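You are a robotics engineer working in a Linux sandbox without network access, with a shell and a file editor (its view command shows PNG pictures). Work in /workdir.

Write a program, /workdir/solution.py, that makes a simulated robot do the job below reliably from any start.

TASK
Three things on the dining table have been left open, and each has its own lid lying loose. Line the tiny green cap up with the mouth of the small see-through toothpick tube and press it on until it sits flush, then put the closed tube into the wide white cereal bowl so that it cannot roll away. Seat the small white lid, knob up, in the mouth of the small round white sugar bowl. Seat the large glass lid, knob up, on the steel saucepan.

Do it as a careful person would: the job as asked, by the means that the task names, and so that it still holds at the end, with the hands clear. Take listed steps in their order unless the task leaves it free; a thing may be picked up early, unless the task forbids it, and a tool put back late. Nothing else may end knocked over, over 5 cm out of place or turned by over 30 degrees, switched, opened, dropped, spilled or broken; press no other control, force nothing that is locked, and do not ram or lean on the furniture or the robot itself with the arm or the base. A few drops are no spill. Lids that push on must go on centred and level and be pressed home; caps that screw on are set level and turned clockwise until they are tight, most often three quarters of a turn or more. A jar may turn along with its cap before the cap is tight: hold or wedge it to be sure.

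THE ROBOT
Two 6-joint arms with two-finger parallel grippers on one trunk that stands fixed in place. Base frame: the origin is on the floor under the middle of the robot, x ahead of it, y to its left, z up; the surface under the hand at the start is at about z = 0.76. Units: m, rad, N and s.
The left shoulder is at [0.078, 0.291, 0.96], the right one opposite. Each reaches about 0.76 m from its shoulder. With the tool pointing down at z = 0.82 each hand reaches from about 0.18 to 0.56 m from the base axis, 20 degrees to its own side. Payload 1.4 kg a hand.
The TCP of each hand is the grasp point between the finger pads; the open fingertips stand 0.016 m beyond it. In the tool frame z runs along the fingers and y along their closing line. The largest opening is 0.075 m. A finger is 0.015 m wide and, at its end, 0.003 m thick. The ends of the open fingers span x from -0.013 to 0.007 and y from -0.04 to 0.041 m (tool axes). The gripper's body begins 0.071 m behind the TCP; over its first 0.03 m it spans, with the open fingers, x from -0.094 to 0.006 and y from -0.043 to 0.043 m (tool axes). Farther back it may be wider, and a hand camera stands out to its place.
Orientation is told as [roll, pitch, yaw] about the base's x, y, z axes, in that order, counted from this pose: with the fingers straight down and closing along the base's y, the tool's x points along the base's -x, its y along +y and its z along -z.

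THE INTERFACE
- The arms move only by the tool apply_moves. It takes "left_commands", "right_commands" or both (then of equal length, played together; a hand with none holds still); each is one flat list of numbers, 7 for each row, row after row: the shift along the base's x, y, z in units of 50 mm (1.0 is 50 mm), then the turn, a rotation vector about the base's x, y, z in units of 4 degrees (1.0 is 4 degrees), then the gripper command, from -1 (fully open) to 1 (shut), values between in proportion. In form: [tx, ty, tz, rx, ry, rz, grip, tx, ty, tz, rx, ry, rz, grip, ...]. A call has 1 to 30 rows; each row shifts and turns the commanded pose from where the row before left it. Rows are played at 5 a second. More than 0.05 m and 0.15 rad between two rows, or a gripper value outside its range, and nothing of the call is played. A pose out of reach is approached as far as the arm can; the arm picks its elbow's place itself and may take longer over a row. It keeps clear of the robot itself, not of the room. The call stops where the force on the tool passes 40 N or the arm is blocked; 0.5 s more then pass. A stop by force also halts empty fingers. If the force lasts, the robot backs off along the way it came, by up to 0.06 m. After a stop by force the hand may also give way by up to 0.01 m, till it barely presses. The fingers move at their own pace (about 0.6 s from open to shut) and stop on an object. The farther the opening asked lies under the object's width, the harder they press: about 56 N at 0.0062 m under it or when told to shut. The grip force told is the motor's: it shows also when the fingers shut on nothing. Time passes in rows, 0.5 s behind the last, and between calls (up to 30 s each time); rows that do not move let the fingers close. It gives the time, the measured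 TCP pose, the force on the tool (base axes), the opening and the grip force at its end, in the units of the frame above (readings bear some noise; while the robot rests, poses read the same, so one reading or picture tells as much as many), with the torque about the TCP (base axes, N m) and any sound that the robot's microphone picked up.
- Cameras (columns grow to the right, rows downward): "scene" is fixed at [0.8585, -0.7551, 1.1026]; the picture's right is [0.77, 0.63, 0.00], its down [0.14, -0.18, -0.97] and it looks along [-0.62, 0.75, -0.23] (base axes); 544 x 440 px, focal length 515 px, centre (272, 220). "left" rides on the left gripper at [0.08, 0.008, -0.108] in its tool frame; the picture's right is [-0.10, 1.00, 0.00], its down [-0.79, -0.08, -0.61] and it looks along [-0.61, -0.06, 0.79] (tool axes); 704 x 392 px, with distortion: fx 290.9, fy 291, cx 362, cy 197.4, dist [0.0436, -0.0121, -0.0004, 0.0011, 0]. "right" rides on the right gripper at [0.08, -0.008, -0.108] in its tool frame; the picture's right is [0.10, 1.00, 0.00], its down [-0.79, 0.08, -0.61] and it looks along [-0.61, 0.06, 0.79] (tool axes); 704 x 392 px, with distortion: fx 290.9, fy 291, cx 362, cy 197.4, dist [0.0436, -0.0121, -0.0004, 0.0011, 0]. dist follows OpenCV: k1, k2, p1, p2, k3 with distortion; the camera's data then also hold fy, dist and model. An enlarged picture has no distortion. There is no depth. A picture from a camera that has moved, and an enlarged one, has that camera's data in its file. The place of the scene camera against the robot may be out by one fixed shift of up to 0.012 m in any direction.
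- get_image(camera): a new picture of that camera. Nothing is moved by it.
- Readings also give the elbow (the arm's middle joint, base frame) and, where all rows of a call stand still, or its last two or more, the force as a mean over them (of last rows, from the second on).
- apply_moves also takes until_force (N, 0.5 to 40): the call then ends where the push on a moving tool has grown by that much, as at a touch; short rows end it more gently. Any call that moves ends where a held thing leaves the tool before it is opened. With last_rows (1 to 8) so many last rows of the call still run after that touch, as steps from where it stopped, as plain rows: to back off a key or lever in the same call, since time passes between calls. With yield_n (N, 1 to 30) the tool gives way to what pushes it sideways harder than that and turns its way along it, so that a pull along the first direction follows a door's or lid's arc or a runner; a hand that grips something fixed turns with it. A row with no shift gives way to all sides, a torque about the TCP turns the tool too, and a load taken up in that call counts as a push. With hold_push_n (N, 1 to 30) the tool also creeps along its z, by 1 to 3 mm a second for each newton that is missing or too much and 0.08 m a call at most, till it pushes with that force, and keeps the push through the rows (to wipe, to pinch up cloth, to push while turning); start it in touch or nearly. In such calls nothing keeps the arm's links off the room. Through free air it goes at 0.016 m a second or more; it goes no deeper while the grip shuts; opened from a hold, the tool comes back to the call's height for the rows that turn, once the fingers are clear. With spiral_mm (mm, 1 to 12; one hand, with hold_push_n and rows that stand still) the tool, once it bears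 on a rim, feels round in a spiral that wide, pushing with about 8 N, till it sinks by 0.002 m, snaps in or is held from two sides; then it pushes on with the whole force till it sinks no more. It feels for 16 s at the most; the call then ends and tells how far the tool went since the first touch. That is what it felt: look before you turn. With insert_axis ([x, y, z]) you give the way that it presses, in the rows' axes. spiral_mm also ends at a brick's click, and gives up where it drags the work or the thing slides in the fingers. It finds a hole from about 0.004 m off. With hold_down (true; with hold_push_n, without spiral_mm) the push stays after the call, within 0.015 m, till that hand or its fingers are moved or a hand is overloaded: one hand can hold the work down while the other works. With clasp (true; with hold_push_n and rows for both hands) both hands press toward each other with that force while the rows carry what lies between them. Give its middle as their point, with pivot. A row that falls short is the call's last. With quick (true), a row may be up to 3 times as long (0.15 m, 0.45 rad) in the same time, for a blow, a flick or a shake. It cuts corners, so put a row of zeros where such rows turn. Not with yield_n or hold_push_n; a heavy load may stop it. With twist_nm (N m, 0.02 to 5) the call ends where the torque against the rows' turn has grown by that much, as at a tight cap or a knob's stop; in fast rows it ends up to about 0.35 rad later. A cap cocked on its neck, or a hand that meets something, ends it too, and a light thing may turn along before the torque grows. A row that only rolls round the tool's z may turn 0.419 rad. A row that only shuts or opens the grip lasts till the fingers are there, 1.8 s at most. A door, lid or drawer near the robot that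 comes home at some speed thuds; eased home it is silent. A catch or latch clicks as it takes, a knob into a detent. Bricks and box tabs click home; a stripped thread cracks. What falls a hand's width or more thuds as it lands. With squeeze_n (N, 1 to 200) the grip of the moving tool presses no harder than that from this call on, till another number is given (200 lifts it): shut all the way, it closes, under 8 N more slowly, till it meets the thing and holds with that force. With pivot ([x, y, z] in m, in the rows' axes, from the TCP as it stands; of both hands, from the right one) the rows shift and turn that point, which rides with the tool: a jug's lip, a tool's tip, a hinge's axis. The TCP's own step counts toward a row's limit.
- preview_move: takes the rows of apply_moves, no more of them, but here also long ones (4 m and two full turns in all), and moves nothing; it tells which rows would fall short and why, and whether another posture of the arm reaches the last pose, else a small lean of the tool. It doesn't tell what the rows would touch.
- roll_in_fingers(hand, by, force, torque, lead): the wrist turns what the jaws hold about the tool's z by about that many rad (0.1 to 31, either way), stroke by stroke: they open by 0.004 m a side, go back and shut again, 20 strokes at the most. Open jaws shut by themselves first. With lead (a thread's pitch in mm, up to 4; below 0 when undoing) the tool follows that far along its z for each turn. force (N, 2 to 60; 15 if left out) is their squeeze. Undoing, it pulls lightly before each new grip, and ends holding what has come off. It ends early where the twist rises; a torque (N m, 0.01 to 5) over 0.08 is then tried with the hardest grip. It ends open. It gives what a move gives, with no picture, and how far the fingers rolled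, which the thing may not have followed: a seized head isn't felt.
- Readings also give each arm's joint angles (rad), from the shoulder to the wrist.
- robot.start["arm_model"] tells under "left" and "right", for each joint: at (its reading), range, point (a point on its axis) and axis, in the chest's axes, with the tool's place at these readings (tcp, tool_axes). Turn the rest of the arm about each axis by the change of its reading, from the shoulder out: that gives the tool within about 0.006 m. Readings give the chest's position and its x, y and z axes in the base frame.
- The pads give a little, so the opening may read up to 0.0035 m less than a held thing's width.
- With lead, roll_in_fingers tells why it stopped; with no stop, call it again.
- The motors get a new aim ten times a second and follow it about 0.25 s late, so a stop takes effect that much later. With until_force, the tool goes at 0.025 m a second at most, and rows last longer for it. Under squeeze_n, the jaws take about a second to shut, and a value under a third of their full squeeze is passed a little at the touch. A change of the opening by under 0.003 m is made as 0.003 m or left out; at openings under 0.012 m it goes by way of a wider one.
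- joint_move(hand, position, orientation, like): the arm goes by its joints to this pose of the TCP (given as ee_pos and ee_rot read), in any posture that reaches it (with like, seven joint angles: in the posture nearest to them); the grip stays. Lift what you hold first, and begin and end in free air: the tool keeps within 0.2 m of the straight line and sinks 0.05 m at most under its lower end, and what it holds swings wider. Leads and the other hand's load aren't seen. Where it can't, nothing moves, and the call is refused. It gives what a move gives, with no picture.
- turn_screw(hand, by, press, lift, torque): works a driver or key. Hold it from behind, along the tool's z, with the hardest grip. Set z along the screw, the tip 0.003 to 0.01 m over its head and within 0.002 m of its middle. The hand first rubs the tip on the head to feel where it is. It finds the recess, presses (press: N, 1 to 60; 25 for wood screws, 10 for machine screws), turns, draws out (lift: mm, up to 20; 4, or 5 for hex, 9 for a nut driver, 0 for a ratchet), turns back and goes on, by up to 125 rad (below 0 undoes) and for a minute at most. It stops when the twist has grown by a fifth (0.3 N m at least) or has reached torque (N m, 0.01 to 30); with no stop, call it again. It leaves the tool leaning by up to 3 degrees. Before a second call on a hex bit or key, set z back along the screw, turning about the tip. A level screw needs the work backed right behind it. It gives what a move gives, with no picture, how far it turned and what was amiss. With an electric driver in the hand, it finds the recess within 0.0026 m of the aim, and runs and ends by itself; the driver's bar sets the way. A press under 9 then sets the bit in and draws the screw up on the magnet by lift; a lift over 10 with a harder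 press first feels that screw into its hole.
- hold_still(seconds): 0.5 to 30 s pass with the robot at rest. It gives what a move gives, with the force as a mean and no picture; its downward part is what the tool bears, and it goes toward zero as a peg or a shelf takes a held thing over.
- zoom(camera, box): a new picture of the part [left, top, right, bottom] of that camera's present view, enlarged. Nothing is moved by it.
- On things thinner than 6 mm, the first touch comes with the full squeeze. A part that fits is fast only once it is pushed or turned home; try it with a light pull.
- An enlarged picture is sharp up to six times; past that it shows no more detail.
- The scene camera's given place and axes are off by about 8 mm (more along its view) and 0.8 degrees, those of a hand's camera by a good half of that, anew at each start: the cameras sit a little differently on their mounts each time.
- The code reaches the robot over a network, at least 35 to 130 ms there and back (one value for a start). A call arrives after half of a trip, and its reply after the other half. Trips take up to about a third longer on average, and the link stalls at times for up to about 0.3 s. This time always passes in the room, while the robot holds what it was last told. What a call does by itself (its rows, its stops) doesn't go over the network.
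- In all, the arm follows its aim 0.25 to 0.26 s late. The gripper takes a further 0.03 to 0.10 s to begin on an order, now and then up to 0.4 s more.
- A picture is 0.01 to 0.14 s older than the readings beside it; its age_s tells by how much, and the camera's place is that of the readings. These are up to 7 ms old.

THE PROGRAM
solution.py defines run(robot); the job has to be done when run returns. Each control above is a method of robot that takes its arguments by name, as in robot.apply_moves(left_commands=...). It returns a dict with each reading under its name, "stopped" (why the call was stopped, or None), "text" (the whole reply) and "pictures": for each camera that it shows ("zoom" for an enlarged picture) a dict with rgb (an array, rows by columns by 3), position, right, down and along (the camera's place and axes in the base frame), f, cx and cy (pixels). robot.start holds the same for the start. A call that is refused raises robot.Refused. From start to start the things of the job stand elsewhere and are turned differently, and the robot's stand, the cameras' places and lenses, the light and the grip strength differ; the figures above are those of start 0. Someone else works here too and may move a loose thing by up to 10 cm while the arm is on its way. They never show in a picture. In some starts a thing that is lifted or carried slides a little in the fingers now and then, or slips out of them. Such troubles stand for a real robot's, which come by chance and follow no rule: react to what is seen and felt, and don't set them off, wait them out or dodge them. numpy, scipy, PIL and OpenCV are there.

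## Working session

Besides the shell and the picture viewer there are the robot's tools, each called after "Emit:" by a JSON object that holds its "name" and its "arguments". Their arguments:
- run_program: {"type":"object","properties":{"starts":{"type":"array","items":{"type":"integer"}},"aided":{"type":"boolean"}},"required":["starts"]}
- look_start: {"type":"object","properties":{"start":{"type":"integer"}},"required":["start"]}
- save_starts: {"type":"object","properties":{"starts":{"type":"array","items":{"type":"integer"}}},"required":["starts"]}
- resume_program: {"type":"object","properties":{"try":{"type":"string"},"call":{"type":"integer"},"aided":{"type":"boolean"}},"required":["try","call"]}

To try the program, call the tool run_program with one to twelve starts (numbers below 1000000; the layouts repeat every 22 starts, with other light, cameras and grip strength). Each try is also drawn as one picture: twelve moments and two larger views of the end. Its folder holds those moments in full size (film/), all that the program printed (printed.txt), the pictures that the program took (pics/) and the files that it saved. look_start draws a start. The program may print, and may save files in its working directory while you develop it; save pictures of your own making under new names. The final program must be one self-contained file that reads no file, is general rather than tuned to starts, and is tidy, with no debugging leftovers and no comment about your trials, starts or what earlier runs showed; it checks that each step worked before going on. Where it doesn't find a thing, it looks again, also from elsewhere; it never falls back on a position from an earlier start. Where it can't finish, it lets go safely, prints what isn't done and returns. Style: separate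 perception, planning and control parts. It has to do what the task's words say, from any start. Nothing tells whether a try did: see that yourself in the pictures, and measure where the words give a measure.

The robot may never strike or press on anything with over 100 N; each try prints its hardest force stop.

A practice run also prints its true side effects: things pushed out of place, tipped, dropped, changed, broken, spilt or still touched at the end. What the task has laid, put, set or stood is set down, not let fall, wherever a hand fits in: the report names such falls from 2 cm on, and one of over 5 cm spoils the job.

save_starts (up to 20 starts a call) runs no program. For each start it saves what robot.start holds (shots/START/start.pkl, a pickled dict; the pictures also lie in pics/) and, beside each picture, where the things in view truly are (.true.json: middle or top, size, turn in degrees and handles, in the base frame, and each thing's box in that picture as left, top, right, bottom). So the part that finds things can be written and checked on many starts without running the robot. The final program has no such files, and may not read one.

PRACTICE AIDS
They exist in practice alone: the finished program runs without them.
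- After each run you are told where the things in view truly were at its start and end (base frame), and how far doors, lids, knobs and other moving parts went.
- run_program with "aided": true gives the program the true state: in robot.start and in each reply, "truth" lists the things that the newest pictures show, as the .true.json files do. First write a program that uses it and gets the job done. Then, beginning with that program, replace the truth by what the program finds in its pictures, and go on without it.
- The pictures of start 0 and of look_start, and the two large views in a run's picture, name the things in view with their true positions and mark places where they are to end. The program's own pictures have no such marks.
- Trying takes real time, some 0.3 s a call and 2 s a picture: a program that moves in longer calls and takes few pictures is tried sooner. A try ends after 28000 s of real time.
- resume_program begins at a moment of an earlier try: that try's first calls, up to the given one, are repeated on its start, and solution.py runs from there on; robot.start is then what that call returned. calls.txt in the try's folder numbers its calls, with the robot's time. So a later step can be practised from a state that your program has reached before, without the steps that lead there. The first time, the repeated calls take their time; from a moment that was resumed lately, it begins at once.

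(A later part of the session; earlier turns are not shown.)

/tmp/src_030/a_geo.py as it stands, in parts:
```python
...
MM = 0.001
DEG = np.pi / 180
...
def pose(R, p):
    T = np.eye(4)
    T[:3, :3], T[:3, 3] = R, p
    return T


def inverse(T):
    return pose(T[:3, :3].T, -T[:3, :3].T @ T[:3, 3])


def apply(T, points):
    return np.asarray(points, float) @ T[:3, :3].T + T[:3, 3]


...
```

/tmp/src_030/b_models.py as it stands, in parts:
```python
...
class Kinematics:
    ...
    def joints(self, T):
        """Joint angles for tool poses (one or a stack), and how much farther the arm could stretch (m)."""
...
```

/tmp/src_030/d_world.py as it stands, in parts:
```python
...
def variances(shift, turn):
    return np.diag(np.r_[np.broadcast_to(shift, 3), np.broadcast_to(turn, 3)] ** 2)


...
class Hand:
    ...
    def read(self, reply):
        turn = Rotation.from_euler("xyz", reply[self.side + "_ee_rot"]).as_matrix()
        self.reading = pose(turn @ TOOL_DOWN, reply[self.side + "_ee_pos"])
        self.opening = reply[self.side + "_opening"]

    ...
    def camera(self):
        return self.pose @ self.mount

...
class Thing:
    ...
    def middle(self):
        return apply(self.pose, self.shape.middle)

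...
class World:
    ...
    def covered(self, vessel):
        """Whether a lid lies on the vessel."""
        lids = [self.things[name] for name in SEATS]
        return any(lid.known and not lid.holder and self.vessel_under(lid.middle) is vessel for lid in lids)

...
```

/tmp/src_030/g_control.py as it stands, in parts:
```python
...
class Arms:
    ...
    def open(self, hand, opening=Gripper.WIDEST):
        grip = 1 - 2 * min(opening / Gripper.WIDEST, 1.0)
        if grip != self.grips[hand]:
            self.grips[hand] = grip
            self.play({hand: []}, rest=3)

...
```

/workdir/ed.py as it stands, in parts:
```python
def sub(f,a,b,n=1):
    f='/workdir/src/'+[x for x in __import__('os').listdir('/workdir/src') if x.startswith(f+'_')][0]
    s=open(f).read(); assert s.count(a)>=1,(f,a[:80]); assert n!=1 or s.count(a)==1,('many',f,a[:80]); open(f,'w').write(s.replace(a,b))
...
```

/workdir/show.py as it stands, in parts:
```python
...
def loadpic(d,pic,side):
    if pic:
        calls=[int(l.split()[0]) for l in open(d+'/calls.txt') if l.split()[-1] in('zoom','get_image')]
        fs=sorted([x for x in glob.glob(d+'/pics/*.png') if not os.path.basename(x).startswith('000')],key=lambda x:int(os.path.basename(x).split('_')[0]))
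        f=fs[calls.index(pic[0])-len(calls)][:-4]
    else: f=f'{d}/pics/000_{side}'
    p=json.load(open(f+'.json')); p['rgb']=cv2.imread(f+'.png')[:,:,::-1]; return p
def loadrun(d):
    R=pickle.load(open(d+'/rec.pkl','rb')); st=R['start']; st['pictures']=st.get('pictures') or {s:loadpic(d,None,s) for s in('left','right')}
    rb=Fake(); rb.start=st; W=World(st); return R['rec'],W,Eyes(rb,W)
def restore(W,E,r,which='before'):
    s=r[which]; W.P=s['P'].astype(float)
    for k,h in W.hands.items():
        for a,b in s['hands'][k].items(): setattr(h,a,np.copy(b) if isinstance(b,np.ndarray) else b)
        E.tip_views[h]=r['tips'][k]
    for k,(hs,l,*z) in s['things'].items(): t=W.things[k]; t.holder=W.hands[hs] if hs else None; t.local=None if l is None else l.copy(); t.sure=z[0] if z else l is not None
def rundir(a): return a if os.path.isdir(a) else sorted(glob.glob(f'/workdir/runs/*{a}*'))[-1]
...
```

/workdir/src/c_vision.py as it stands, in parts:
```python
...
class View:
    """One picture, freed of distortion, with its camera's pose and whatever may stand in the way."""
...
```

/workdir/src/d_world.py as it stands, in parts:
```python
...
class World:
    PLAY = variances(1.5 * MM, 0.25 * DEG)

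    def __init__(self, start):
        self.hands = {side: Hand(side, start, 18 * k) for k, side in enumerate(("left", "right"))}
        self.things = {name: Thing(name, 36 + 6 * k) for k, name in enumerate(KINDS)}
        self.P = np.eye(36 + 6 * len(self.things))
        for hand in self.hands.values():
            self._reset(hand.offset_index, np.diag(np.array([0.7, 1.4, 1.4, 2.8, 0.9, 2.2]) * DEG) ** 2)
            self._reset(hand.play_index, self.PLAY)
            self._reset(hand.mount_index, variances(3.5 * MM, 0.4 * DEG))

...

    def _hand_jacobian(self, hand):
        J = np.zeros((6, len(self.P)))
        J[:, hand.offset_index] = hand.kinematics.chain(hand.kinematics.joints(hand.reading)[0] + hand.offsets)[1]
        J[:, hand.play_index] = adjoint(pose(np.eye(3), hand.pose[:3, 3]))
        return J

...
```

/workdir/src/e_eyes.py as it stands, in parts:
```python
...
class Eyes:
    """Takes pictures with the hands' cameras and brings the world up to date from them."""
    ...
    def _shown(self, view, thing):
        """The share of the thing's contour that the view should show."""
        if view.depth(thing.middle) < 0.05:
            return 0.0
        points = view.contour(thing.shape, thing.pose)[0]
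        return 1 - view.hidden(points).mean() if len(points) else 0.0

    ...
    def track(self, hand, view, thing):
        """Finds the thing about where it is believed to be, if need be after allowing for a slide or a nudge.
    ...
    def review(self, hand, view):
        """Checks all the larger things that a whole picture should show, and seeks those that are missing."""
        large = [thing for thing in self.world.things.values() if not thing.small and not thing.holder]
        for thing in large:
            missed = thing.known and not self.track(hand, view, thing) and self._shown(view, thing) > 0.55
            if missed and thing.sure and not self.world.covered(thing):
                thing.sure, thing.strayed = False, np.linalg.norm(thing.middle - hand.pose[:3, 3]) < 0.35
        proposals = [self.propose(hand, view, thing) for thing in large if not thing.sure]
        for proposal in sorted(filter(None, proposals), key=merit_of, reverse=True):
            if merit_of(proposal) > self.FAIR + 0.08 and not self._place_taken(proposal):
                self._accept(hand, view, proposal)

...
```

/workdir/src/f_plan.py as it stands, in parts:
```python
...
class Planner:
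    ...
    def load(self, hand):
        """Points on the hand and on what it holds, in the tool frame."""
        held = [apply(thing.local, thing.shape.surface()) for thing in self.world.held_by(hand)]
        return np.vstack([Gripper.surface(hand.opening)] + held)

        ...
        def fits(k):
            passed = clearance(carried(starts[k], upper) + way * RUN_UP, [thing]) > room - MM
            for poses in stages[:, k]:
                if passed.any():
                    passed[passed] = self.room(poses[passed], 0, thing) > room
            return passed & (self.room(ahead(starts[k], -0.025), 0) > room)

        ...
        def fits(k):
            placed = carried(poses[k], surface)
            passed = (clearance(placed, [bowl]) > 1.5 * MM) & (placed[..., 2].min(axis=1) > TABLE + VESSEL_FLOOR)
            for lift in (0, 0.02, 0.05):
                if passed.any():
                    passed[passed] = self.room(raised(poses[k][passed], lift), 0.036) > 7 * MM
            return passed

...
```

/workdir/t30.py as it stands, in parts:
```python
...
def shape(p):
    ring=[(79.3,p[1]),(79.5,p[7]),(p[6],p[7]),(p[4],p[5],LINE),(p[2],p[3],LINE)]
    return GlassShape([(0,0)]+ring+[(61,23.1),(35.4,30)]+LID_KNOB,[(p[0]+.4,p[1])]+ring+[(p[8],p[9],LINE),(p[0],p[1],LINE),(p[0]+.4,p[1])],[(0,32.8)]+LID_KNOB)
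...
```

```bash
cd /workdir; cat > t51.py <<'EOF'
exec(open('/workdir/show.py').read().split("if __name__")[0])
d='/workdir/runs/033_start238'
rec,W,E=loadrun(d)
for i,r in enumerate(rec):
    if i<100 and r['kind']!='propose' or i%20==0:
        s=r['after']
        print(i,r['kind'],r['side'][0],r['thing'],r['ok'],round(r['fit'][1],2) if r['fit'] else None,*[np.degrees(s['hands'][k]['offsets']).round(1) for k in('left','right')],*[(s['hands'][k]['play'][:3]*1000).round(0) for k in('left','right')])
EOF
python3 t51.py | cut -c1-170
```

```text
0 propose l cereal bowl True 0.42 [0. 0. 0. 0. 0. 0.] [0. 0. 0. 0. 0. 0.] [0. 0. 0.] [0. 0. 0.]
5 _accept l sugar lid True 0.82 [ 0.   0.1  0.1 -0.5  0.  -0.1] [0. 0. 0. 0. 0. 0.] [-0.  0. -0.] [0. 0. 0.]
6 _accept l glass lid True 0.68 [-0.   0.4  0.4 -1.  -0.2  0. ] [0. 0. 0. 0. 0. 0.] [-0.  0. -0.] [0. 0. 0.]
10 _accept r cereal bowl True 0.68 [-0.   0.4  0.4 -1.  -0.2  0. ] [-0.  -0.6 -0.5 -0.8 -0.7 -0.3] [-0.  0. -0.] [-0. -0.  0.]
11 track l cereal bowl True 0.89 [ 1.2  0.1  0.8 -0.5 -0.8 -1.7] [ 0.5 -0.6 -0.8 -0.9 -1.1  0.4] [-0. -0. -0.] [0. 0. 0.]
12 track l sugar lid True 0.86 [ 1.7 -0.4  1.   0.2 -1.1  1.7] [ 0.6 -0.5 -1.  -1.  -1.2  1.1] [-0. -1. -0.] [0. 0. 0.]
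15 _accept l saucepan True 0.67 [ 1.7 -0.4  1.   0.2 -1.1  1.6] [ 0.6 -0.5 -1.  -1.  -1.2  1.2] [-0. -1. -0.] [0. 0. 0.]
16 _accept l sugar bowl True 0.68 [ 1.7 -0.3  1.   0.1 -1.1  1.7] [ 0.6 -0.5 -1.  -1.  -1.2  1.1] [-0. -1. -0.] [0. 0. 0.]
18 _accept l cap True 0.91 [ 1.7 -0.4  1.   0.2 -1.1  1.7] [ 0.6 -0.5 -1.  -1.  -1.2  1.1] [-0. -1. -0.] [0. 0. 0.]
20 propose l tube True 0.38 [ 1.7 -0.4  1.   0.2 -1.1  1.7] [ 0.6 -0.5 -1.  -1.  -1.2  1.1] [-0. -1. -0.] [0. 0. 0.]
24 _accept l tube True 0.81 [ 1.7 -0.4  1.   0.2 -1.1  1.6] [ 0.6 -0.5 -1.  -1.  -1.2  1.2] [-0. -1. -0.] [0. 0. 0.]
25 track l cereal bowl True 0.87 [ 1.8 -0.3  0.7  0.4 -1.   2. ] [ 0.7 -0.5 -1.  -0.9 -1.2  1.1] [ 0. -1. -0.] [0. 1. 0.]
26 track l saucepan True 0.66 [ 1.8 -0.3  0.7  0.4 -1.1  1.7] [ 0.7 -0.5 -1.  -0.9 -1.2  1. ] [ 0. -1. -0.] [0. 1. 0.]
27 track l sugar bowl True 0.6 [ 1.8 -0.3  0.6  0.4 -1.   1.7] [ 0.7 -0.5 -1.  -0.9 -1.2  1. ] [ 0. -1. -0.] [0. 1. 0.]
28 track l sugar lid True 0.76 [ 1.8 -0.3  0.7  0.3 -0.9  1.9] [ 0.7 -0.5 -1.  -0.9 -1.2  1. ] [ 0. -1. -0.] [0. 0. 0.]
29 track l cap True 0.88 [ 1.9 -0.1  0.7  0.1 -0.8  2.3] [ 0.7 -0.5 -1.  -1.  -1.2  1. ] [-0. -1. -0.] [0. 1. 0.]
30 track l cap True 0.85 [ 2.  -0.1  0.7  0.1 -0.7  2.5] [ 0.7 -0.5 -1.  -1.  -1.2  1.1] [-1. -2. -0.] [0. 1. 0.]
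31 track l cap True 0.82 [ 2.1 -0.1  0.8  0.  -0.7  2.5] [ 0.7 -0.5 -1.  -1.  -1.2  1.1] [-1. -2. -0.] [0. 1. 0.]
32 track l cap True 0.87 [ 2.  -0.2  0.8 -0.1 -0.7  2.5] [ 0.7 -0.5 -1.  -1.  -1.2  1.1] [-0. -1. -0.] [0. 1. 0.]
33 track l cap True 0.92 [ 2.  -0.2  0.7  0.1 -0.7  2.5] [ 0.7 -0.5 -1.  -1.  -1.2  1.1] [-0. -0. -0.] [0. 1. 0.]
34 track r cereal bowl False 0.32 [ 2.  -0.2  0.7  0.1 -0.7  2.5] [ 0.7 -0.5 -1.  -1.  -1.3  1.2] [-0. -0. -0.] [0. 0. 0.]
35 track r saucepan False 0.35 [ 2.  -0.2  0.7  0.1 -0.7  2.5] [ 0.7 -0.5 -1.  -1.  -1.3  1.2] [-0. -0. -0.] [0. 0. 0.]
36 track r sugar bowl False 0.32 [ 2.  -0.2  0.7  0.1 -0.7  2.5] [ 0.7 -0.5 -1.  -1.  -1.3  1.2] [-0. -0. -0.] [0. 0. 0.]
37 track r sugar lid False 0.22 [ 2.  -0.2  0.7  0.1 -0.7  2.5] [ 0.7 -0.5 -1.  -1.  -1.3  1.2] [-0. -0. -0.] [0. 0. 0.]
40 track r tube False 0.4 [ 2.  -0.2  0.7  0.1 -0.7  2.5] [ 0.7 -0.5 -1.  -1.  -1.3  1.2] [-0. -0. -0.] [0. 0. 0.]
41 track r cereal bowl False 0.33 [ 2.  -0.2  0.7  0.1 -0.7  2.5] [ 0.7 -0.5 -1.  -1.  -1.3  1.2] [-0. -0. -0.] [0. 0. 0.]
42 track r saucepan False 0.42 [ 2.  -0.2  0.7  0.1 -0.7  2.5] [ 0.7 -0.5 -1.  -1.  -1.3  1.2] [-0. -0. -0.] [0. 0. 0.]
43 track r sugar bowl False 0.35 [ 2.  -0.2  0.7  0.1 -0.7  2.5] [ 0.7 -0.5 -1.  -1.  -1.3  1.2] [-0. -0. -0.] [0. 0. 0.]
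44 track r sugar lid False 0.24 [ 2.  -0.2  0.7  0.1 -0.7  2.5] [ 0.7 -0.5 -1.  -1.  -1.3  1.2] [-0. -0. -0.] [0. 0. 0.]
52 track r cereal bowl False 0.3 [ 2.  -0.2  0.7  0.1 -0.7  2.5] [ 0.7 -0.5 -1.  -1.  -1.3  1.2] [-0. -0. -0.] [0. 0. 0.]
53 track r saucepan False 0.62 [ 2.  -0.2  0.7  0.1 -0.7  2.5] [ 0.7 -0.5 -1.  -1.  -1.3  1.2] [-0. -0. -0.] [0. 0. 0.]
54 track r sugar bowl False 0.32 [ 2.  -0.2  0.7  0.1 -0.7  2.5] [ 0.7 -0.5 -1.  -1.  -1.3  1.2] [-0. -0. -0.] [0. 0. 0.]
58 track r cereal bowl False 0.49 [ 2.  -0.2  0.7  0.1 -0.7  2.5] [ 0.7 -0.5 -1.  -1.  -1.3  1.2] [-0. -0. -0.] [0. 0. 0.]
59 track r saucepan False 0.5 [ 2.  -0.2  0.7  0.1 -0.7  2.5] [ 0.7 -0.5 -1.  -1.  -1.3  1.2] [-0. -0. -0.] [0. 0. 0.]
60 propose r cereal bowl False 0.5 [ 2.  -0.2  0.7  0.1 -0.7  2.5] [ 0.7 -0.5 -1.  -1.  -1.3  1.2] [-0. -0. -0.] [0. 0. 0.]
63 track r cereal bowl False 0.81 [ 2.  -0.2  0.7  0.1 -0.7  2.5] [ 0.7 -0.5 -1.  -1.  -1.3  1.2] [-0. -0. -0.] [0. 0. 0.]
64 track r saucepan False 0.25 [ 2.  -0.2  0.7  0.1 -0.7  2.5] [ 0.7 -0.5 -1.  -1.  -1.3  1.2] [-0. -0. -0.] [0. 0. 0.]
65 track r sugar bowl False 0.27 [ 2.  -0.2  0.7  0.1 -0.7  2.5] [ 0.7 -0.5 -1.  -1.  -1.3  1.2] [-0. -0. -0.] [0. 0. 0.]
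66 track r sugar lid False 0.24 [ 2.  -0.2  0.7  0.1 -0.7  2.5] [ 0.7 -0.5 -1.  -1.  -1.3  1.2] [-0. -0. -0.] [0. 0. 0.]
70 _accept r cereal bowl True 0.85 [ 2.  -0.2  0.8  0.1 -0.7  2.5] [ 0.4  1.2 -0.7 -1.3 -2.3  1.2] [-0. -0. -0.] [ 0.  0. -0.]
71 _accept r sugar bowl True 0.67 [ 2.  -0.2  0.8  0.1 -0.7  2.5] [ 0.3  1.3 -0.6 -1.5 -2.5  1.2] [-0. -0. -0.] [ 0.  0. -0.]
72 track r cereal bowl True 0.83 [ 2.  -0.2  0.8  0.1 -0.7  2.5] [ 0.3  1.2 -0.5 -1.3 -2.5  1.4] [-0. -0. -0.] [ 0. -0.  0.]
73 track r saucepan True 0.58 [ 1.8 -0.2  0.8  0.1 -0.7  2.5] [ 0.   1.1 -0.4 -1.2 -2.5  1.2] [-0. -0. -0.] [-0. -2. -3.]
74 track r glass lid True 0.61 [ 1.7 -0.1  0.7  0.1 -0.6  2.5] [ 0.3  1.1 -0.4 -1.1 -2.6  1.3] [-0. -0. -0.] [-2. -2. -3.]
75 track r sugar bowl True 0.66 [ 1.6 -0.1  0.7  0.1 -0.6  2.4] [ 0.3  1.  -0.3 -1.  -2.7  1.3] [-0. -0. -0.] [ 0. -2. -0.]
80 propose r tube False 0.31 [ 1.6 -0.1  0.7  0.1 -0.6  2.4] [ 0.3  1.  -0.3 -1.  -2.7  1.3] [-0. -0. -0.] [ 0. -2. -0.]
81 _accept r tube True 0.56 [ 1.6 -0.1  0.7  0.2 -0.6  2.4] [ 0.2  1.  -0.3 -0.9 -2.7  1.3] [-0. -0. -0.] [-0. -2. -0.]
82 track r cereal bowl True 0.77 [ 1.6 -0.2  0.8  0.2 -0.6  2.4] [ 0.1  0.8 -0.  -0.9 -2.8  1.2] [-0. -0. -0.] [ 0. -2. -0.]
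83 track r saucepan True 0.67 [ 1.6 -0.2  0.8  0.1 -0.6  2.5] [-0.   0.8 -0.  -0.8 -2.8  1.2] [-0. -0. -0.] [ 1. -4. -1.]
84 track r sugar bowl True 0.67 [ 1.6 -0.2  0.8  0.2 -0.6  2.5] [-0.   0.9 -0.1 -0.8 -2.8  1.1] [-0. -0. -0.] [ 2. -3.  0.]
85 track r tube True 0.82 [ 1.6 -0.2  0.8  0.2 -0.6  2.4] [-0.   0.8 -0.1 -0.8 -2.8  1.1] [-0. -0. -0.] [ 0. -4.  4.]
86 track r tube True 0.83 [ 1.6 -0.2  0.8  0.2 -0.6  2.4] [-0.1  0.7  0.1 -0.7 -2.9  1.1] [-0. -0. -0.] [ 0. -2.  3.]
87 track r tube True 0.83 [ 1.6 -0.2  0.8  0.2 -0.6  2.4] [-0.   0.6  0.2 -0.7 -2.9  1.2] [-0. -0. -0.] [ 0. -1.  3.]
88 track r tube True 0.84 [ 1.6 -0.2  0.8  0.2 -0.6  2.4] [-0.1  0.5  0.2 -0.6 -2.9  1.2] [-0. -0. -0.] [ 0. -1.  3.]
89 track r tube True 0.81 [ 1.6 -0.2  0.8  0.2 -0.6  2.4] [-0.1  0.5  0.2 -0.6 -2.9  1.2] [-0. -0. -0.] [ 0. -1.  2.]
90 track r tube True 0.75 [ 1.6 -0.2  0.8  0.2 -0.6  2.4] [-0.1  0.5  0.2 -0.6 -2.9  1.2] [-0. -0. -0.] [ 0. -0.  0.]
91 track r cap False 0.43 [ 1.6 -0.2  0.8  0.2 -0.6  2.4] [-0.1  0.5  0.2 -0.6 -2.9  1.2] [-0. -0. -0.] [ 0. -0.  0.]
92 track l cap True 0.96 [ 1.6 -0.2  0.8  0.1 -0.6  2.4] [-0.   0.5  0.2 -0.6 -2.9  1.2] [-0. -0. -0.] [ 0. -0.  0.]
93 track l tube False 0.24 [ 1.6 -0.2  0.8  0.1 -0.6  2.4] [-0.   0.5  0.2 -0.6 -2.9  1.2] [-0. -0. -0.] [ 0. -0.  0.]
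94 track r tube True 0.73 [ 1.6 -0.2  0.8  0.1 -0.6  2.4] [-0.   0.5  0.2 -0.6 -2.9  1.2] [-0. -0. -0.] [ 0. -0.  0.]
95 track r cap True 0.56 [ 1.2  0.2 -0.   0.7 -0.5  2.3] [ 0.1  0.1  0.9 -0.7 -3.1  1.5] [ 4.  2. -1.] [-4. -2.  2.]
96 track l cap True 0.95 [ 1.2  0.2 -0.   0.7 -0.5  2.3] [ 0.1  0.1  0.9 -0.7 -3.1  1.5] [ 4.  2. -1.] [-4. -2.  2.]
97 track l tube False 0.23 [ 1.2  0.2 -0.   0.7 -0.5  2.3] [ 0.1  0.1  0.9 -0.7 -3.1  1.5] [ 4.  2. -1.] [-4. -2.  2.]
98 track r tube True 0.74 [ 1.2  0.2 -0.   0.7 -0.5  2.3] [ 0.1  0.1  0.9 -0.7 -3.1  1.5] [ 3.  1. -1.] [-3. -2.  1.]
99 track r cap False 0.38 [ 1.2  0.2 -0.   0.7 -0.5  2.3] [ 0.1  0.1  0.9 -0.7 -3.1  1.5] [ 3.  1. -1.] [-3. -2.  1.]
100 track l cap True 0.97 [ 1.2  0.2 -0.   0.7 -0.5  2.3] [ 0.1  0.1  0.9 -0.7 -3.1  1.5] [ 3.  1. -1.] [-3. -2.  1.]
120 track l tube False 0.43 [ 1.   0.2  0.   0.7 -0.5  2.3] [ 0.  -0.1  1.1 -0.7 -3.1  1.6] [ 2.  2. -0.] [-6. -6.  1.]
140 track r cap True 0.69 [ 1.   0.3  0.1  0.8 -0.3  2.1] [-0.  -0.2  1.2 -0.6 -3.1  1.7] [ 0.  0. -1.] [-1. -3.  2.]
160 track l tube False 0.17 [ 1.   0.3  0.2  0.9 -0.2  2.1] [ 0.  -0.2  1.3 -0.5 -3.   1.8] [ 0.  1. -0.] [-1. -5.  2.]
180 track r tube True 0.63 [ 0.6  0.1  0.8  0.8 -0.1  2.3] [ 0.1 -0.6  2.1 -0.8 -3.   1.9] [2. 3. 0.] [-4. -8.  2.]
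200 _accept l closed tube True 0.73 [-0.5  0.   0.6  0.8 -0.4  2.2] [-0.  -0.3  1.2 -0.1 -3.1  1.9] [ 0.  8. -1.] [-0. -0.  0.]
220 track r cereal bowl True 0.82 [-0.7  0.1  0.5  0.8 -0.4  2.3] [-0.2  0.   0.4  0.5 -3.   1.6] [ 0.  0. -0.] [-0. -1. -0.]
240 track l cereal bowl True 0.89 [-0.8 -0.   0.3  0.8 -0.2  2.6] [-0.3  0.1  0.2  0.6 -3.1  1.5] [ 0.  1. -0.] [-1. -2. -1.]
```

```bash
cd /workdir; python3 show.py 033_start238 s=1 10 11 34 70 && echo ok
```

```text
ok
```

View /workdir/v/a.png

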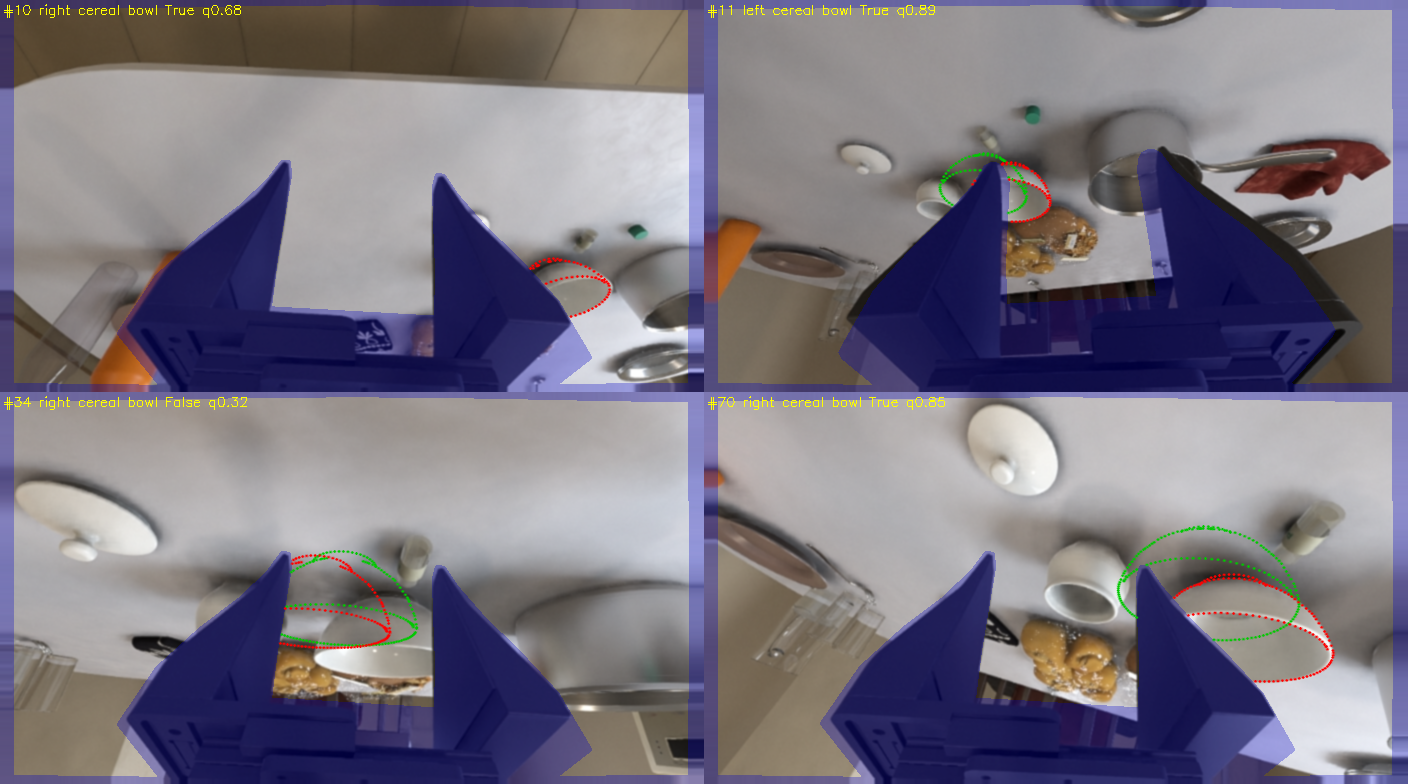

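```bash
cd /workdir; cat > t52.py <<'EOF'
# whole pictures in which several large things were missed
import glob,pickle,sys,os,itertools
n=0
for d in sorted(sum((glob.glob(f'/workdir/runs/{r}_*') for r in sys.argv[1:]),[])):
    if not os.path.exists(d+'/rec.pkl'): continue
    rec=pickle.load(open(d+'/rec.pkl','rb'))['rec']
    for pic,g in itertools.groupby(enumerate(rec),lambda x:(x[1]['pic'],x[1]['side'])):
        g=[(i,r) for i,r in g if r['kind']=='track' and r['thing'] not in('cap','tube','closed tube') and not r['before']['things'][r['thing']][0] and r['before']['things'][r['thing']][2]]
        if not g or (pic[0] and pic[0][1]=='zoom'): continue
        n+=1
        miss=[r['thing'] for i,r in g if not r['ok']]; ok=[r['thing'] for i,r in g if r['ok']]
        if len(miss)>=2 and len(ok)<=1: print(os.path.basename(d),g[0][0],pic[1],'missed',miss,'ok',ok)
print(n)
EOF
python3 t52.py 023 024 028 029 030 033
```

```text
029_start206 87 right missed ['cereal bowl', 'saucepan', 'sugar bowl'] ok []
033_start238 34 right missed ['cereal bowl', 'saucepan', 'sugar bowl', 'sugar lid'] ok []
033_start238 42 right missed ['saucepan', 'sugar lid'] ok []
1156
```

```bash
cd /workdir; ./lg 029_start206 '^\[.*#(8[0-9]|9[0-9]|10[0-5]) |Trouble' 200 | head -40; python3 show.py 029_start206 s=1 87 88 && echo ok
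```

```text
[84 132.7] #80 track l cap OK f811 q[0.88 0.88] c0.48 in [0 0 -0] 0.3 at [441 -90 812] ax [0.31 0.89 0.33]
[84 132.7] #81 track l tube OK f811 q[0.68 0.66] c0.22 in [-0.5 -0.6 0.3] 0.2 at [434 -108 805] ax [0.33 0.89 0.32]
[90 142.4] #82 gapfits [0.87 0.89 0.89 0.89 0.89 0.89] [36.3, 36.3, 36.3, 36.3, 36.3]
[94 155.5] #83 track l cereal bowl OK f291 q[0.86 0.62] c0.65 in [2.1 4.4 1.3] 0.4 at [626 -119 794]
[94 155.5] #84 track l sugar bowl OK f291 q[0.81] c0.82 in [-1 1.6 -0.8] 0.3 at [653 -333 793]
[95 155.5] #85 track l closed tube OK f816 q[0.81 0.81] c0.71 in [0 -0.2 -0.3] 0.3 at [618 -112 864] ax [-0.43 0.32 0.84]
[96 155.5] #86 track l cereal bowl OK f632 q[0.82] c0.66 in [0 -0.2 0.2] 0.0 at [626 -119 794]
[107 179.7] #87 track r cereal bowl MISS f291 q[0.5 0.47] c0.79 2.9s
[107 179.7] #88 track r saucepan MISS f291 q[0.38 0.19] c0.67 3.4s
[107 179.7] #89 track r sugar bowl MISS f291 q[0.63 0.22] c0.75 2.5s
[107 179.7] #90 propose r cereal bowl MISS f291 q[0.42 0.4 ] c0.65 
[107 179.7] #91 propose r saucepan OK f291 q[0.43] c0.56 at [753 386 805] 3.7s
[107 179.7] #92 propose r sugar bowl OK f291 q[0.45] c0.94 at [708 -350 792] 1.7s
[108 179.7] #93 propose r closed tube OK f1131 q[0.78] c0.89 at [634 -111 779] 2.0s
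[108 179.7] #94 _accept r closed tube OK f1131 q[0.78] c0.89 at [634 -111 779] ax [-0.79 0.62 0.02]
[110 201.2] #95 track r cereal bowl OK f291 q[0.84 0.79] c0.71 in [-5.5 2.4 3.1] 0.6 at [625 -120 794]
[110 201.2] #96 track r sugar bowl OK f291 q[0.79] c1.00 in [-1.1 1.4 0.1] 0.3 at [652 -335 793]
[110 201.2] #97 propose r saucepan MISS f291 q[0.28 0.27] c0.77 
[113 208.3] #98 track l cereal bowl OK f291 q[0.85 0.85] c1.00 in [2.1 -3.4 -0.5] 0.4 at [625 -120 794]
[113 208.3] #99 track l saucepan OK f291 q[0.77 0.77] c0.90 in [-1.7 -1.6 -2.4] 0.3 at [623 121 805]
[113 208.3] #100 track l sugar bowl OK f291 q[0.83 0.82] c0.80 in [0.2 -0.3 -1.5] 0.1 at [651 -335 793]
[115 213.4] #101 track r cereal bowl OK f291 q[0.76 0.76] c0.93 in [-0.5 -1.2 -1.2] 0.2 at [624 -120 794]
[115 213.4] #102 track r sugar bowl OK f291 q[0.71] c1.00 in [0.7 0 -0.1] 0.1 at [651 -335 793]
[115 213.4] #103 track r sugar lid OK f291 q[0.81] c1.00 in [0 -0.1 0 ] 0.0 at [442 -202 778]
[116 213.4] #104 track r sugar lid OK f922 q[0.69] c1.00 in [-0.1 0.2 -0.4] 0.1 at [442 -202 778]
[119 218.1] #105 track r sugar lid OK f890 q[0.62 0.61] c1.00 in [-1.6 -0.5 0.2] 0.1 at [442 -202 778] 2.6s
ok
```

```bash
cd /workdir; cat > t53.py <<'EOF'
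# how far the joint offsets' early estimates lie from their last ones, in standard errors
import glob,pickle,sys,os,numpy as np
for d in sorted(sum((glob.glob(f'/workdir/runs/{r}_*') for r in sys.argv[1:]),[])):
    if not os.path.exists(d+'/rec.pkl'): continue
    rec=pickle.load(open(d+'/rec.pkl','rb'))['rec']
    fin=rec[-1]['after']; worst=(0,)
    for i,r in enumerate(rec):
        s=r['after']
        if s['things']['closed tube'][1] is not None: break
        for k,o in(('left',0),('right',18)):
            e=np.degrees(s['hands'][k]['offsets']-fin['hands'][k]['offsets']); sg=np.degrees(np.sqrt(np.diag(s['P'])[o:o+6]))
            j=np.argmax(np.abs(e)/sg)
            if abs(e[j])/sg[j]>worst[0]: worst=(round(abs(e[j])/sg[j],1),i,k,j,round(e[j],1),round(sg[j],2))
    print(os.path.basename(d)[1:].replace('_start',':'),*worst,'| final',*[np.degrees(fin['hands'][k]['offsets']).round(1) for k in('left','right')])
EOF
python3 t53.py 029 030 033
```

```text
29:200 2.7 32 right 4 -1.0 0.37 | final [ 0.2  0.8 -0.5  2.1 -0.4  0.8] [-0.3  0.3  0.3  1.9  0.1 -1.2]
29:201 2.7 0 right 4 2.4 0.9 | final [-0.3  0.   0.1 -1.  -0.5 -0.8] [-0.9  0.6 -0.7 -0.1 -2.4  0.1]
29:202 2.6 6 left 5 -4.7 1.81 | final [-0.7  0.3 -0.2 -0.1  0.3  4.4] [ 0.5  0.1 -0.5 -1.2  0.3  2.3]
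29:203 2.8 14 left 4 1.2 0.43 | final [-1.   0.9 -0.3  3.3 -0.8 -0.6] [ 0.8  0.3 -0.2  1.2 -0.2 -2.9]
29:204 2.0 10 right 0 -1.2 0.6 | final [-0.6  0.2 -0.  -1.3  1.4  1.8] [ 1.2 -0.2  0.  -4.7 -0.4 -2. ]
29:205 2.0 0 right 5 4.3 2.2 | final [ 0.  -0.3  1.  -2.4 -1.1 -0.1] [-0.7  0.9 -0.7  2.8 -1.  -4.3]
29:206 2.5 7 right 4 -1.3 0.54 | final [ 1.  -0.1  0.8  0.8 -0.1 -1.1] [-0.2  1.1 -1.   4.9  1.9 -4.1]
29:207 2.8 33 left 0 -1.3 0.45 | final [ 1.   0.2 -0.4 -0.7  0.5 -3.3] [-0.8  1.1  0.1  0.4 -0.6  2.8]
29:208 2.5 11 left 4 1.2 0.46 | final [-0.2  0.1  0.2  0.7 -2.1 -3.7] [ 0.   0.5 -0.5  2.1  1.1 -1.9]
29:209 2.8 14 left 4 1.3 0.44 | final [-0.6  0.4  0.   2.3 -1.3 -1.5] [ 1.1  0.4 -0.   1.7  2.3 -2.9]
29:210 2.6 36 right 5 -1.6 0.62 | final [ 0.6  0.4 -0.3  0.2  1.2 -0.5] [ 0.3  0.3 -0.2  1.2  0.9 -0.3]
29:211 2.8 16 right 0 1.5 0.54 | final [ 1.4 -0.5  0.7 -5.3 -1.4 -1.7] [-1.7  0.6 -0.4  1.4  0.4  4.8]
30:212 2.7 8 right 4 -2.0 0.72 | final [ 1.1  0.2 -0.3 -1.8 -1.6 -1.2] [-0.7  0.9 -0.7  2.6  1.6 -4.4]
30:213 3.8 14 left 3 2.6 0.69 | final [-1.   0.5 -0.4 -0.8 -0.5 -3.3] [ 0.8  0.2 -0.9 -1.7 -0.5  1.3]
30:214 2.2 47 left 4 0.8 0.36 | final [-0.2  0.5 -0.2  0.7 -0.6 -2.2] [-0.4  1.1 -1.1  2.  -0.7 -1.1]
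30:215 2.1 17 right 0 1.2 0.56 | final [ 0.6 -0.2  0.3 -2.5 -1.7 -0.6] [-1.   0.1  0.2  0.5 -0.2 -1.8]
30:216 4.4 30 left 0 2.3 0.52 | final [-0.7  0.1  0.5  0.4 -0.6  2.6] [-0.9  0.3 -0.5  1.2 -2.8  2. ]
30:217 1.8 7 right 4 1.6 0.9 | final [ 0.3  0.1  0.1  0.4  0.4 -0.4] [-0.7  0.3 -0.5  1.5 -1.6 -1.1]
30:218 2.2 32 right 4 -0.8 0.38 | final [ 0.5 -0.2  0.3 -1.1  0.1  1.3] [-0.4  0.6 -0.7  1.3  1.3  3.7]
30:219 5.6 12 left 0 3.0 0.53 | final [-2.9  1.3 -1.1  3.  -1.6 -0.6] [ 2.8 -0.5  0.4 -4.9  2.3 -2.5]
30:220 2.8 14 left 5 2.2 0.81 | final [-1.   0.7 -0.1  1.7 -0.3 -2.6] [ 1.  -0.4  0.5 -2.3 -0.7  0.3]
30:221 3.2 62 left 5 -1.2 0.37 | final [-0.3  0.5 -0.2  1.9 -0.3  2.6] [-0.5  0.8 -0.7  2.5 -0.7 -1. ]
30:243 1.7 13 left 4 0.7 0.44 | final [-0.1  0.3  0.3  2.1 -0.2  2.8] [-0.3  1.1 -0.4  2.7 -0.3 -1.2]
30:265 2.1 67 left 5 -0.8 0.37 | final [-0.3  0.3  0.2  2.2 -0.3  2.6] [-0.3  0.9 -0.9  2.7 -0.5 -0.9]
33:222 3.5 31 right 4 -1.3 0.37 | final [ 0.1  0.6 -0.1  1.8 -0.8  0.3] [-0.2  0.1  0.8  1.8  0.5 -1.1]
33:223 2.8 6 right 4 2.5 0.9 | final [-0.3  0.1 -0.1 -0.7 -0.6 -0.7] [-0.8  0.2  0.2 -0.7 -2.5  0.2]
33:224 2.3 8 left 5 -4.0 1.72 | final [-0.8  0.4 -0.4  0.2  0.   4. ] [ 0.6 -0.  -0.2 -2.   0.2  1.7]
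33:225 2.1 14 left 0 1.0 0.49 | final [-1.2  0.8 -0.2  3.4 -0.8 -0.7] [ 1.   0.4 -0.2  1.1 -0.1 -3.1]
33:226 2.1 10 right 3 2.1 1.01 | final [-0.9 -0.1  0.4 -1.4  1.1  1.6] [ 1.3  0.1 -0.4 -4.6 -0.1 -1.8]
33:231 2.6 0 right 4 -2.3 0.9 | final [-0.3  0.6 -0.   2.  -1.2 -1.1] [ 1.   0.3 -0.2  1.8  2.3 -2.7]
33:238 6.5 72 left 0 2.8 0.43 | final [-0.8  0.1  0.2  0.8 -0.4  2.6] [-0.3  0.2  0.1  0.6 -3.1  1.5]
33:239 2.6 14 right 5 2.2 0.86 | final [ 0.5  0.1  0.4  0.2  0.2 -0.4] [-1.  -0.2  0.4  1.2 -1.5 -1.2]
33:287 2.2 26 left 4 0.9 0.4 | final [-0.4  0.3  0.2  1.8 -0.2  2.4] [-0.4  0.8 -0.7  2.8 -0.5 -0.8]
33:309 2.4 27 left 4 1.0 0.4 | final [-0.3  0.3  0.2  2.1 -0.3  2.7] [-0.3  0.6 -0.3  2.6 -0.3 -0.9]
33:331 2.1 70 left 5 -0.8 0.36 | final [-0.4  0.2  0.4  1.9 -0.5  2.4] [-0.3  0.6 -0.3  2.4 -0.4 -1. ]
33:353 2.1 62 left 5 -0.8 0.36 | final [-0.1  0.2  0.5  1.7 -0.1  2.8] [-0.4  0.5 -0.3  2.4 -0.4 -1.1]
```

```bash
cd /workdir; cp -r src /tmp/src_033; cat ed.py; python3 - <<'EOF'
exec(open('ed.py').read())
sub('d','''    PLAY = variances(1.5 * MM, 0.25 * DEG)
''','''    OFFSETS = np.diag(np.array([0.9, 1.4, 1.4, 2.8, 1.4, 2.4]) * DEG) ** 2
    PLAY = variances(1.5 * MM, 0.25 * DEG)
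''')
sub('d','''np.diag(np.array([0.7, 1.4, 1.4, 2.8, 0.9, 2.2]) * DEG) ** 2)''','self.OFFSETS)')
sub('d','''    def _hand_jacobian(self, hand):
''','''    def doubt_arms(self):
        """Allows for having misjudged the offsets of the joints."""
        for hand in self.hands.values():
            self.P[hand.offset_index, hand.offset_index] += self.OFFSETS

    def _hand_jacobian(self, hand):
''')
sub('e','''        """Checks all the larger things that a whole picture should show, and seeks those that are missing."""
        large = [thing for thing in self.world.things.values() if not thing.small and not thing.holder]
        for thing in large:
            missed = thing.known and not self.track(hand, view, thing) and self._shown(view, thing) > 0.55
            if missed and thing.sure and not self.world.covered(thing):
                thing.sure, thing.strayed = False, np.linalg.norm(thing.middle - hand.pose[:3, 3]) < 0.35
''','''        """Checks all the larger things that a whole picture should show, and seeks those that are missing. Where all
        are missing, it is likelier that the camera isn't where it is believed to be."""
        large = [thing for thing in self.world.things.values() if not thing.small and not thing.holder]
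        seen, missed = [], []
        for thing in large:
            if thing.known and self.track(hand, view, thing):
                seen.append(thing)
            elif thing.sure and self._shown(view, thing) > 0.55 and not self.world.covered(thing):
                missed.append(thing)
        if len(missed) > 1 and not seen:
            self.world.doubt_arms()
            missed = [thing for thing in missed if not self.track(hand, view, thing)]
        for thing in missed:
            thing.sure, thing.strayed = False, np.linalg.norm(thing.middle - hand.pose[:3, 3]) < 0.35
''')
EOF
cat > t54.py <<'EOF'
exec(open('/workdir/show.py').read().split("if __name__")[0])
import time
_t=Eyes.track; fits=[]; _o=World.observe
def obs(s,h,t,v,f): fits.append(f); return _o(s,h,t,v,f)
World.observe=obs
def tr(s,h,v,t):
    fits.clear(); t0=time.time(); ok=_t(s,h,v,t); print('  ',t.name,ok,round(fits[0].quality,2) if ok else '',f'{time.time()-t0:.1f}s',*[np.degrees(x.offsets).round(1) for x in s.world.hands.values()]); return ok
Eyes.track=tr
for d,i in (('033_start238',34),('033_start238',41),('029_start206',87)):
    d='/workdir/runs/'+d; rec,W,E=loadrun(d); r=rec[i]; restore(W,E,r); print(d,i)
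    E.review(W.hands[r['side']],View(loadpic(d,r['pic'],r['side'])))
d='/workdir/runs/033_start238'; rec,W,E=loadrun(d)
for i in (91,93,95,97,99,101):
    r=rec[i]; restore(W,E,r); W.doubt_arms(); t=W.things[r['thing']]; h=W.hands[r['side']]; m=apply(inverse(h.camera),t.middle); print(i)
    E.track(h,View(loadpic(d,r['pic'],r['side'])),t); print('    ',((apply(inverse(h.camera),t.middle)-m)*1000).round(1))
EOF
python3 t54.py
```

```text
def sub(f,a,b,n=1):
    f='/workdir/src/'+[x for x in __import__('os').listdir('/workdir/src') if x.startswith(f+'_')][0]
    s=open(f).read(); assert s.count(a)>=1,(f,a[:80]); assert n!=1 or s.count(a)==1,('many',f,a[:80]); open(f,'w').write(s.replace(a,b))
def span(f,a,z,b):
    """replace from a up to (not including) z"""
    f='/workdir/src/'+[x for x in __import__('os').listdir('/workdir/src') if x.startswith(f+'_')][0]
    s=open(f).read(); assert s.count(a)==1,(f,a,s.count(a)); i=s.index(a); j=s.index(z,i+1) if z else len(s); open(f,'w').write(s[:i]+b+s[j:])
/workdir/runs/033_start238 34
   cereal bowl False  2.5s [ 2.  -0.2  0.7  0.1 -0.7  2.5] [ 0.7 -0.5 -1.  -1.  -1.3  1.2]
   saucepan False  3.4s [ 2.  -0.2  0.7  0.1 -0.7  2.5] [ 0.7 -0.5 -1.  -1.  -1.3  1.2]
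   glass lid False  0.0s [ 2.  -0.2  0.7  0.1 -0.7  2.5] [ 0.7 -0.5 -1.  -1.  -1.3  1.2]
   sugar bowl False  2.0s [ 2.  -0.2  0.7  0.1 -0.7  2.5] [ 0.7 -0.5 -1.  -1.  -1.3  1.2]
   sugar lid False  2.3s [ 2.  -0.2  0.7  0.1 -0.7  2.5] [ 0.7 -0.5 -1.  -1.  -1.3  1.2]
   cereal bowl True 0.79 0.6s [ 1.5 -0.1  0.5  0.1 -0.6  2.6] [-0.5 -1.1  2.4  2.3 -0.7  7.4]
   sugar bowl True 0.49 0.9s [ 1.5 -0.1  0.5  0.1 -0.6  2.5] [-0.7 -1.3  2.7  2.2 -0.8  6.2]
/workdir/runs/033_start238 41
   cereal bowl False  2.3s [ 2.  -0.2  0.7  0.1 -0.7  2.5] [ 0.7 -0.5 -1.  -1.  -1.3  1.2]
   saucepan False  2.6s [ 2.  -0.2  0.7  0.1 -0.7  2.5] [ 0.7 -0.5 -1.  -1.  -1.3  1.2]
   glass lid False  0.0s [ 2.  -0.2  0.7  0.1 -0.7  2.5] [ 0.7 -0.5 -1.  -1.  -1.3  1.2]
   sugar bowl False  2.0s [ 2.  -0.2  0.7  0.1 -0.7  2.5] [ 0.7 -0.5 -1.  -1.  -1.3  1.2]
   sugar lid False  1.8s [ 2.  -0.2  0.7  0.1 -0.7  2.5] [ 0.7 -0.5 -1.  -1.  -1.3  1.2]
/workdir/runs/029_start206 87
   cereal bowl False  2.3s [ 0.6 -0.3  1.2  0.9  0.2 -1.4] [-0.2  0.9 -0.8  4.1  1.9 -4.4]
   saucepan False  3.2s [ 0.6 -0.3  1.2  0.9  0.2 -1.4] [-0.2  0.9 -0.8  4.1  1.9 -4.4]
   glass lid False  0.0s [ 0.6 -0.3  1.2  0.9  0.2 -1.4] [-0.2  0.9 -0.8  4.1  1.9 -4.4]
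   sugar bowl False  2.2s [ 0.6 -0.3  1.2  0.9  0.2 -1.4] [-0.2  0.9 -0.8  4.1  1.9 -4.4]
   sugar lid False  0.0s [ 0.6 -0.3  1.2  0.9  0.2 -1.4] [-0.2  0.9 -0.8  4.1  1.9 -4.4]
   cereal bowl True 0.88 0.5s [ 0.6 -0.3  1.2  0.9  0.2 -1.4] [-0.3  2.   0.1  6.6  1.7 -4. ]
   saucepan True 0.74 3.4s [ 0.6 -0.3  1.2  0.9  0.2 -1.4] [-0.2  2.2  0.1  6.   1.8 -4.4]
   sugar bowl True 0.82 0.2s [ 0.6 -0.3  1.2  0.9  0.2 -1.4] [-0.2  2.2  0.1  6.   1.8 -4.5]
91
   cap True 0.5 27.5s [1.  0.7 0.4 3.2 0.1 0.6] [ 0.6  0.5  1.3  1.4 -2.3 -2.8]
     [-16.   -5.6   8.3]
93
   tube False  19.0s [ 1.6 -0.2  0.8  0.1 -0.6  2.4] [-0.   0.5  0.2 -0.6 -2.9  1.2]
     [0. 0. 0.]
95
   cap False  26.0s [ 1.6 -0.2  0.8  0.1 -0.6  2.4] [-0.   0.5  0.2 -0.6 -2.9  1.2]
     [0. 0. 0.]
97
   tube False  20.9s [ 1.2  0.2 -0.   0.7 -0.5  2.3] [ 0.1  0.1  0.9 -0.7 -3.1  1.5]
     [0. 0. 0.]
99
   cap False  32.8s [ 1.2  0.2 -0.   0.7 -0.5  2.3] [ 0.1  0.1  0.9 -0.7 -3.1  1.5]
     [0. 0. 0.]
101
   tube True 0.79 3.0s [-0.4  0.3  0.7  1.3  0.1  3.3] [-1.5  0.3  1.6  0.3 -2.8  0.4]
     [-11.1 -31.4  -3.7]
```

```bash
cd /workdir; cat > t55.py <<'EOF'
exec(open('/workdir/show.py').read().split("if __name__")[0])
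for d in sys.argv[1:]:
    d=rundir(d); rec,W,E=loadrun(d); fin=rec[-1]['after']; print(d)
    for i,r in enumerate(rec[:36]):
        if r['kind']=='propose' or not r['ok']: continue
        restore(W,E,r,'after'); h=W.hands[r['side']]; t=W.things[r['thing']]; bel=t.middle.copy()
        out=[]
        for offs,mount in ((np.zeros(6),h.mount),(fin['hands'][r['side']]['offsets'],fin['hands'][r['side']]['mount'])):
            h.offsets=offs.copy(); h.play=np.zeros(6); h.mount=mount
            out.append((apply(h.camera@r['fit'][0],t.shape.middle)*1000).round().astype(int))
        print(i,r['kind'],r['side'][0],r['thing'],round(r['fit'][1],2),'dist',round(np.linalg.norm(r['fit'][0][:3,3]),2),'believed',(bel*1000).round().astype(int),'raw',out[0],'with final',out[1])
EOF
python3 t55.py 033_start238; ls runs/033_start238; grep -i -A12 "truly\|start" runs/033_start238/printed.txt | head -20
```

```text
/workdir/runs/033_start238
5 _accept l sugar lid 0.82 dist 0.65 believed [ 530 -250  778] raw [ 527 -248  778] with final [ 548 -238  775]
6 _accept l glass lid 0.68 dist 0.42 believed [391 292 789] raw [386 295 794] with final [376 296 792]
10 _accept r cereal bowl 0.68 dist 0.72 believed [636 -40 794] raw [627 -40 779] with final [646 -32 803]
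11 track l cereal bowl 0.89 dist 0.58 believed [648 -34 794] raw [665 -10 802] with final [670   1 798]
12 track l sugar lid 0.86 dist 0.65 believed [ 513 -261  778] raw [ 536 -240  772] with final [ 552 -235  774]
15 _accept l saucepan 0.67 dist 0.54 believed [669 204 805] raw [684 226 815] with final [674 239 805]
16 _accept l sugar bowl 0.68 dist 0.66 believed [ 637 -186  793] raw [ 653 -165  793] with final [ 665 -153  791]
18 _accept l cap 0.91 dist 0.47 believed [529  71 769] raw [546  92 772] with final [544  97 768]
24 _accept l tube 0.81 dist 0.5 believed [549 -22 771] raw [568   0 772] with final [570   6 769]
25 track l cereal bowl 0.87 dist 0.33 believed [657 -35 794] raw [669 -14 799] with final [671  -4 796]
26 track l saucepan 0.66 dist 0.31 believed [667 205 805] raw [674 221 814] with final [664 232 807]
27 track l sugar bowl 0.6 dist 0.42 believed [ 635 -186  793] raw [ 651 -166  792] with final [ 662 -157  792]
28 track l sugar lid 0.76 dist 0.43 believed [ 515 -259  778] raw [ 531 -241  774] with final [ 547 -237  778]
29 track l cap 0.88 dist 0.21 believed [530  71 769] raw [545  90 772] with final [542  94 769]
30 track l cap 0.85 dist 0.17 believed [531  71 769] raw [545  91 772] with final [543  95 769]
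31 track l cap 0.82 dist 0.16 believed [531  71 769] raw [545  91 772] with final [543  95 769]
32 track l cap 0.87 dist 0.15 believed [531  71 769] raw [544  91 771] with final [542  95 769]
33 track l cap 0.92 dist 0.15 believed [527  73 816] raw [540  92 818] with final [538  97 817]
calls.txt
film
film.png
log.txt
pics
printed.txt
rec.pkl
solution.py
```

```bash
cd /workdir; ls shots | tr '\n' ' '; ls shots/18 shots/18/pics 2>/dev/null; cat lib.py | head -50
```

```text
0 1 10 11 12 13 14 15 16 17 18 19 2 20 21 22 23 24 25 26 27 28 29 3 30 31 32 33 34 35 36 37 38 39 4 5 6 7 8 9 shots/18:
pics
start.pkl

shots/18/pics:
000_left.json
000_left.png
000_left.true.json
000_right.json
000_right.png
000_right.true.json
000_scene.json
000_scene.png
000_scene.true.json
import pickle,sys,glob,os,time,json
for _f in sorted(glob.glob('/workdir/src/[a-z]_*.py')): exec(compile(open(_f).read(),_f,'exec'))
np.set_printoptions(precision=4,suppress=True,linewidth=200)
TN={'sugar bowl lid':'sugar lid','sugar bowl':'sugar bowl','toothpick tube':'tube','cereal bowl':'cereal bowl','saucepan lid':'glass lid','saucepan':'saucepan'}
def truthd(tr):
    out={}
    for t in tr:
        n='cap' if t['name']=='lid' and t['size'][0]<0.03 else TN.get(t['name'])
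        if n: out[n]=t
    return out
def true_pose(n,t):
    c=np.array(t['centre'],float)
    if n=='saucepan': c[1]-=0.083
    if n=='tube': return along_axis(c*[1,1,0]+[-0.025,0,0.7705],[1,0,0])
    return along_axis([c[0],c[1],0.76])
def start_of(n): return pickle.load(open(f'/workdir/shots/{n}/start.pkl','rb'))
def truth_of(n):
    f=glob.glob(f'/workdir/shots/{n}/pics/*scene.true.json')[0]
    return {k:true_pose(k,t) for k,t in truthd(json.load(open(f))['things']).items()}
def bgr(view): return (cv2.cvtColor(view.lab,cv2.COLOR_Lab2BGR)*255).clip(0,255).astype(np.uint8)
def dots(im,px,sc,col):
    for u in px:
        if abs(u).max()<3000: cv2.circle(im,tuple(np.round(((u+0.5)*sc-0.5)*16).astype(int)),12,col,-1,cv2.LINE_AA,4)
def draw(view,items,sc=1,text=''):
    im=bgr(view); im[view.free==0]=im[view.free==0]*[1,0.6,0.6]+[40,0,0] if 0 else (im[view.free==0]*0.7+[60,0,0]).clip(0,255)
    im=cv2.resize(im,None,fx=sc,fy=sc,interpolation=cv2.INTER_CUBIC)
    for it in items:
        if view.depth(apply(it[1],it[0].middle))<0.02: continue
        P,_=view.contour(it[0],it[1])
        if len(P): dots(im,view.project(P),sc,it[2] if len(it)>2 else (0,0,255))
    cv2.putText(im,text,(3,14),0,0.45,(0,255,255),1)
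    return im
def mont(ims,cols,out='/workdir/v/a.png',sc=1):
    H=max(i.shape[0] for i in ims);W=max(i.shape[1] for i in ims)
    res=[cv2.copyMakeBorder(i,0,H-i.shape[0],0,W-i.shape[1],0) for i in ims]
    while len(res)%cols: res.append(np.zeros_like(res[0]))
    im=np.vstack([np.hstack(res[k:k+cols]) for k in range(0,len(res),cols)])
    cv2.imwrite(out,cv2.resize(im,None,fx=sc,fy=sc,interpolation=cv2.INTER_AREA) if sc!=1 else im)
```

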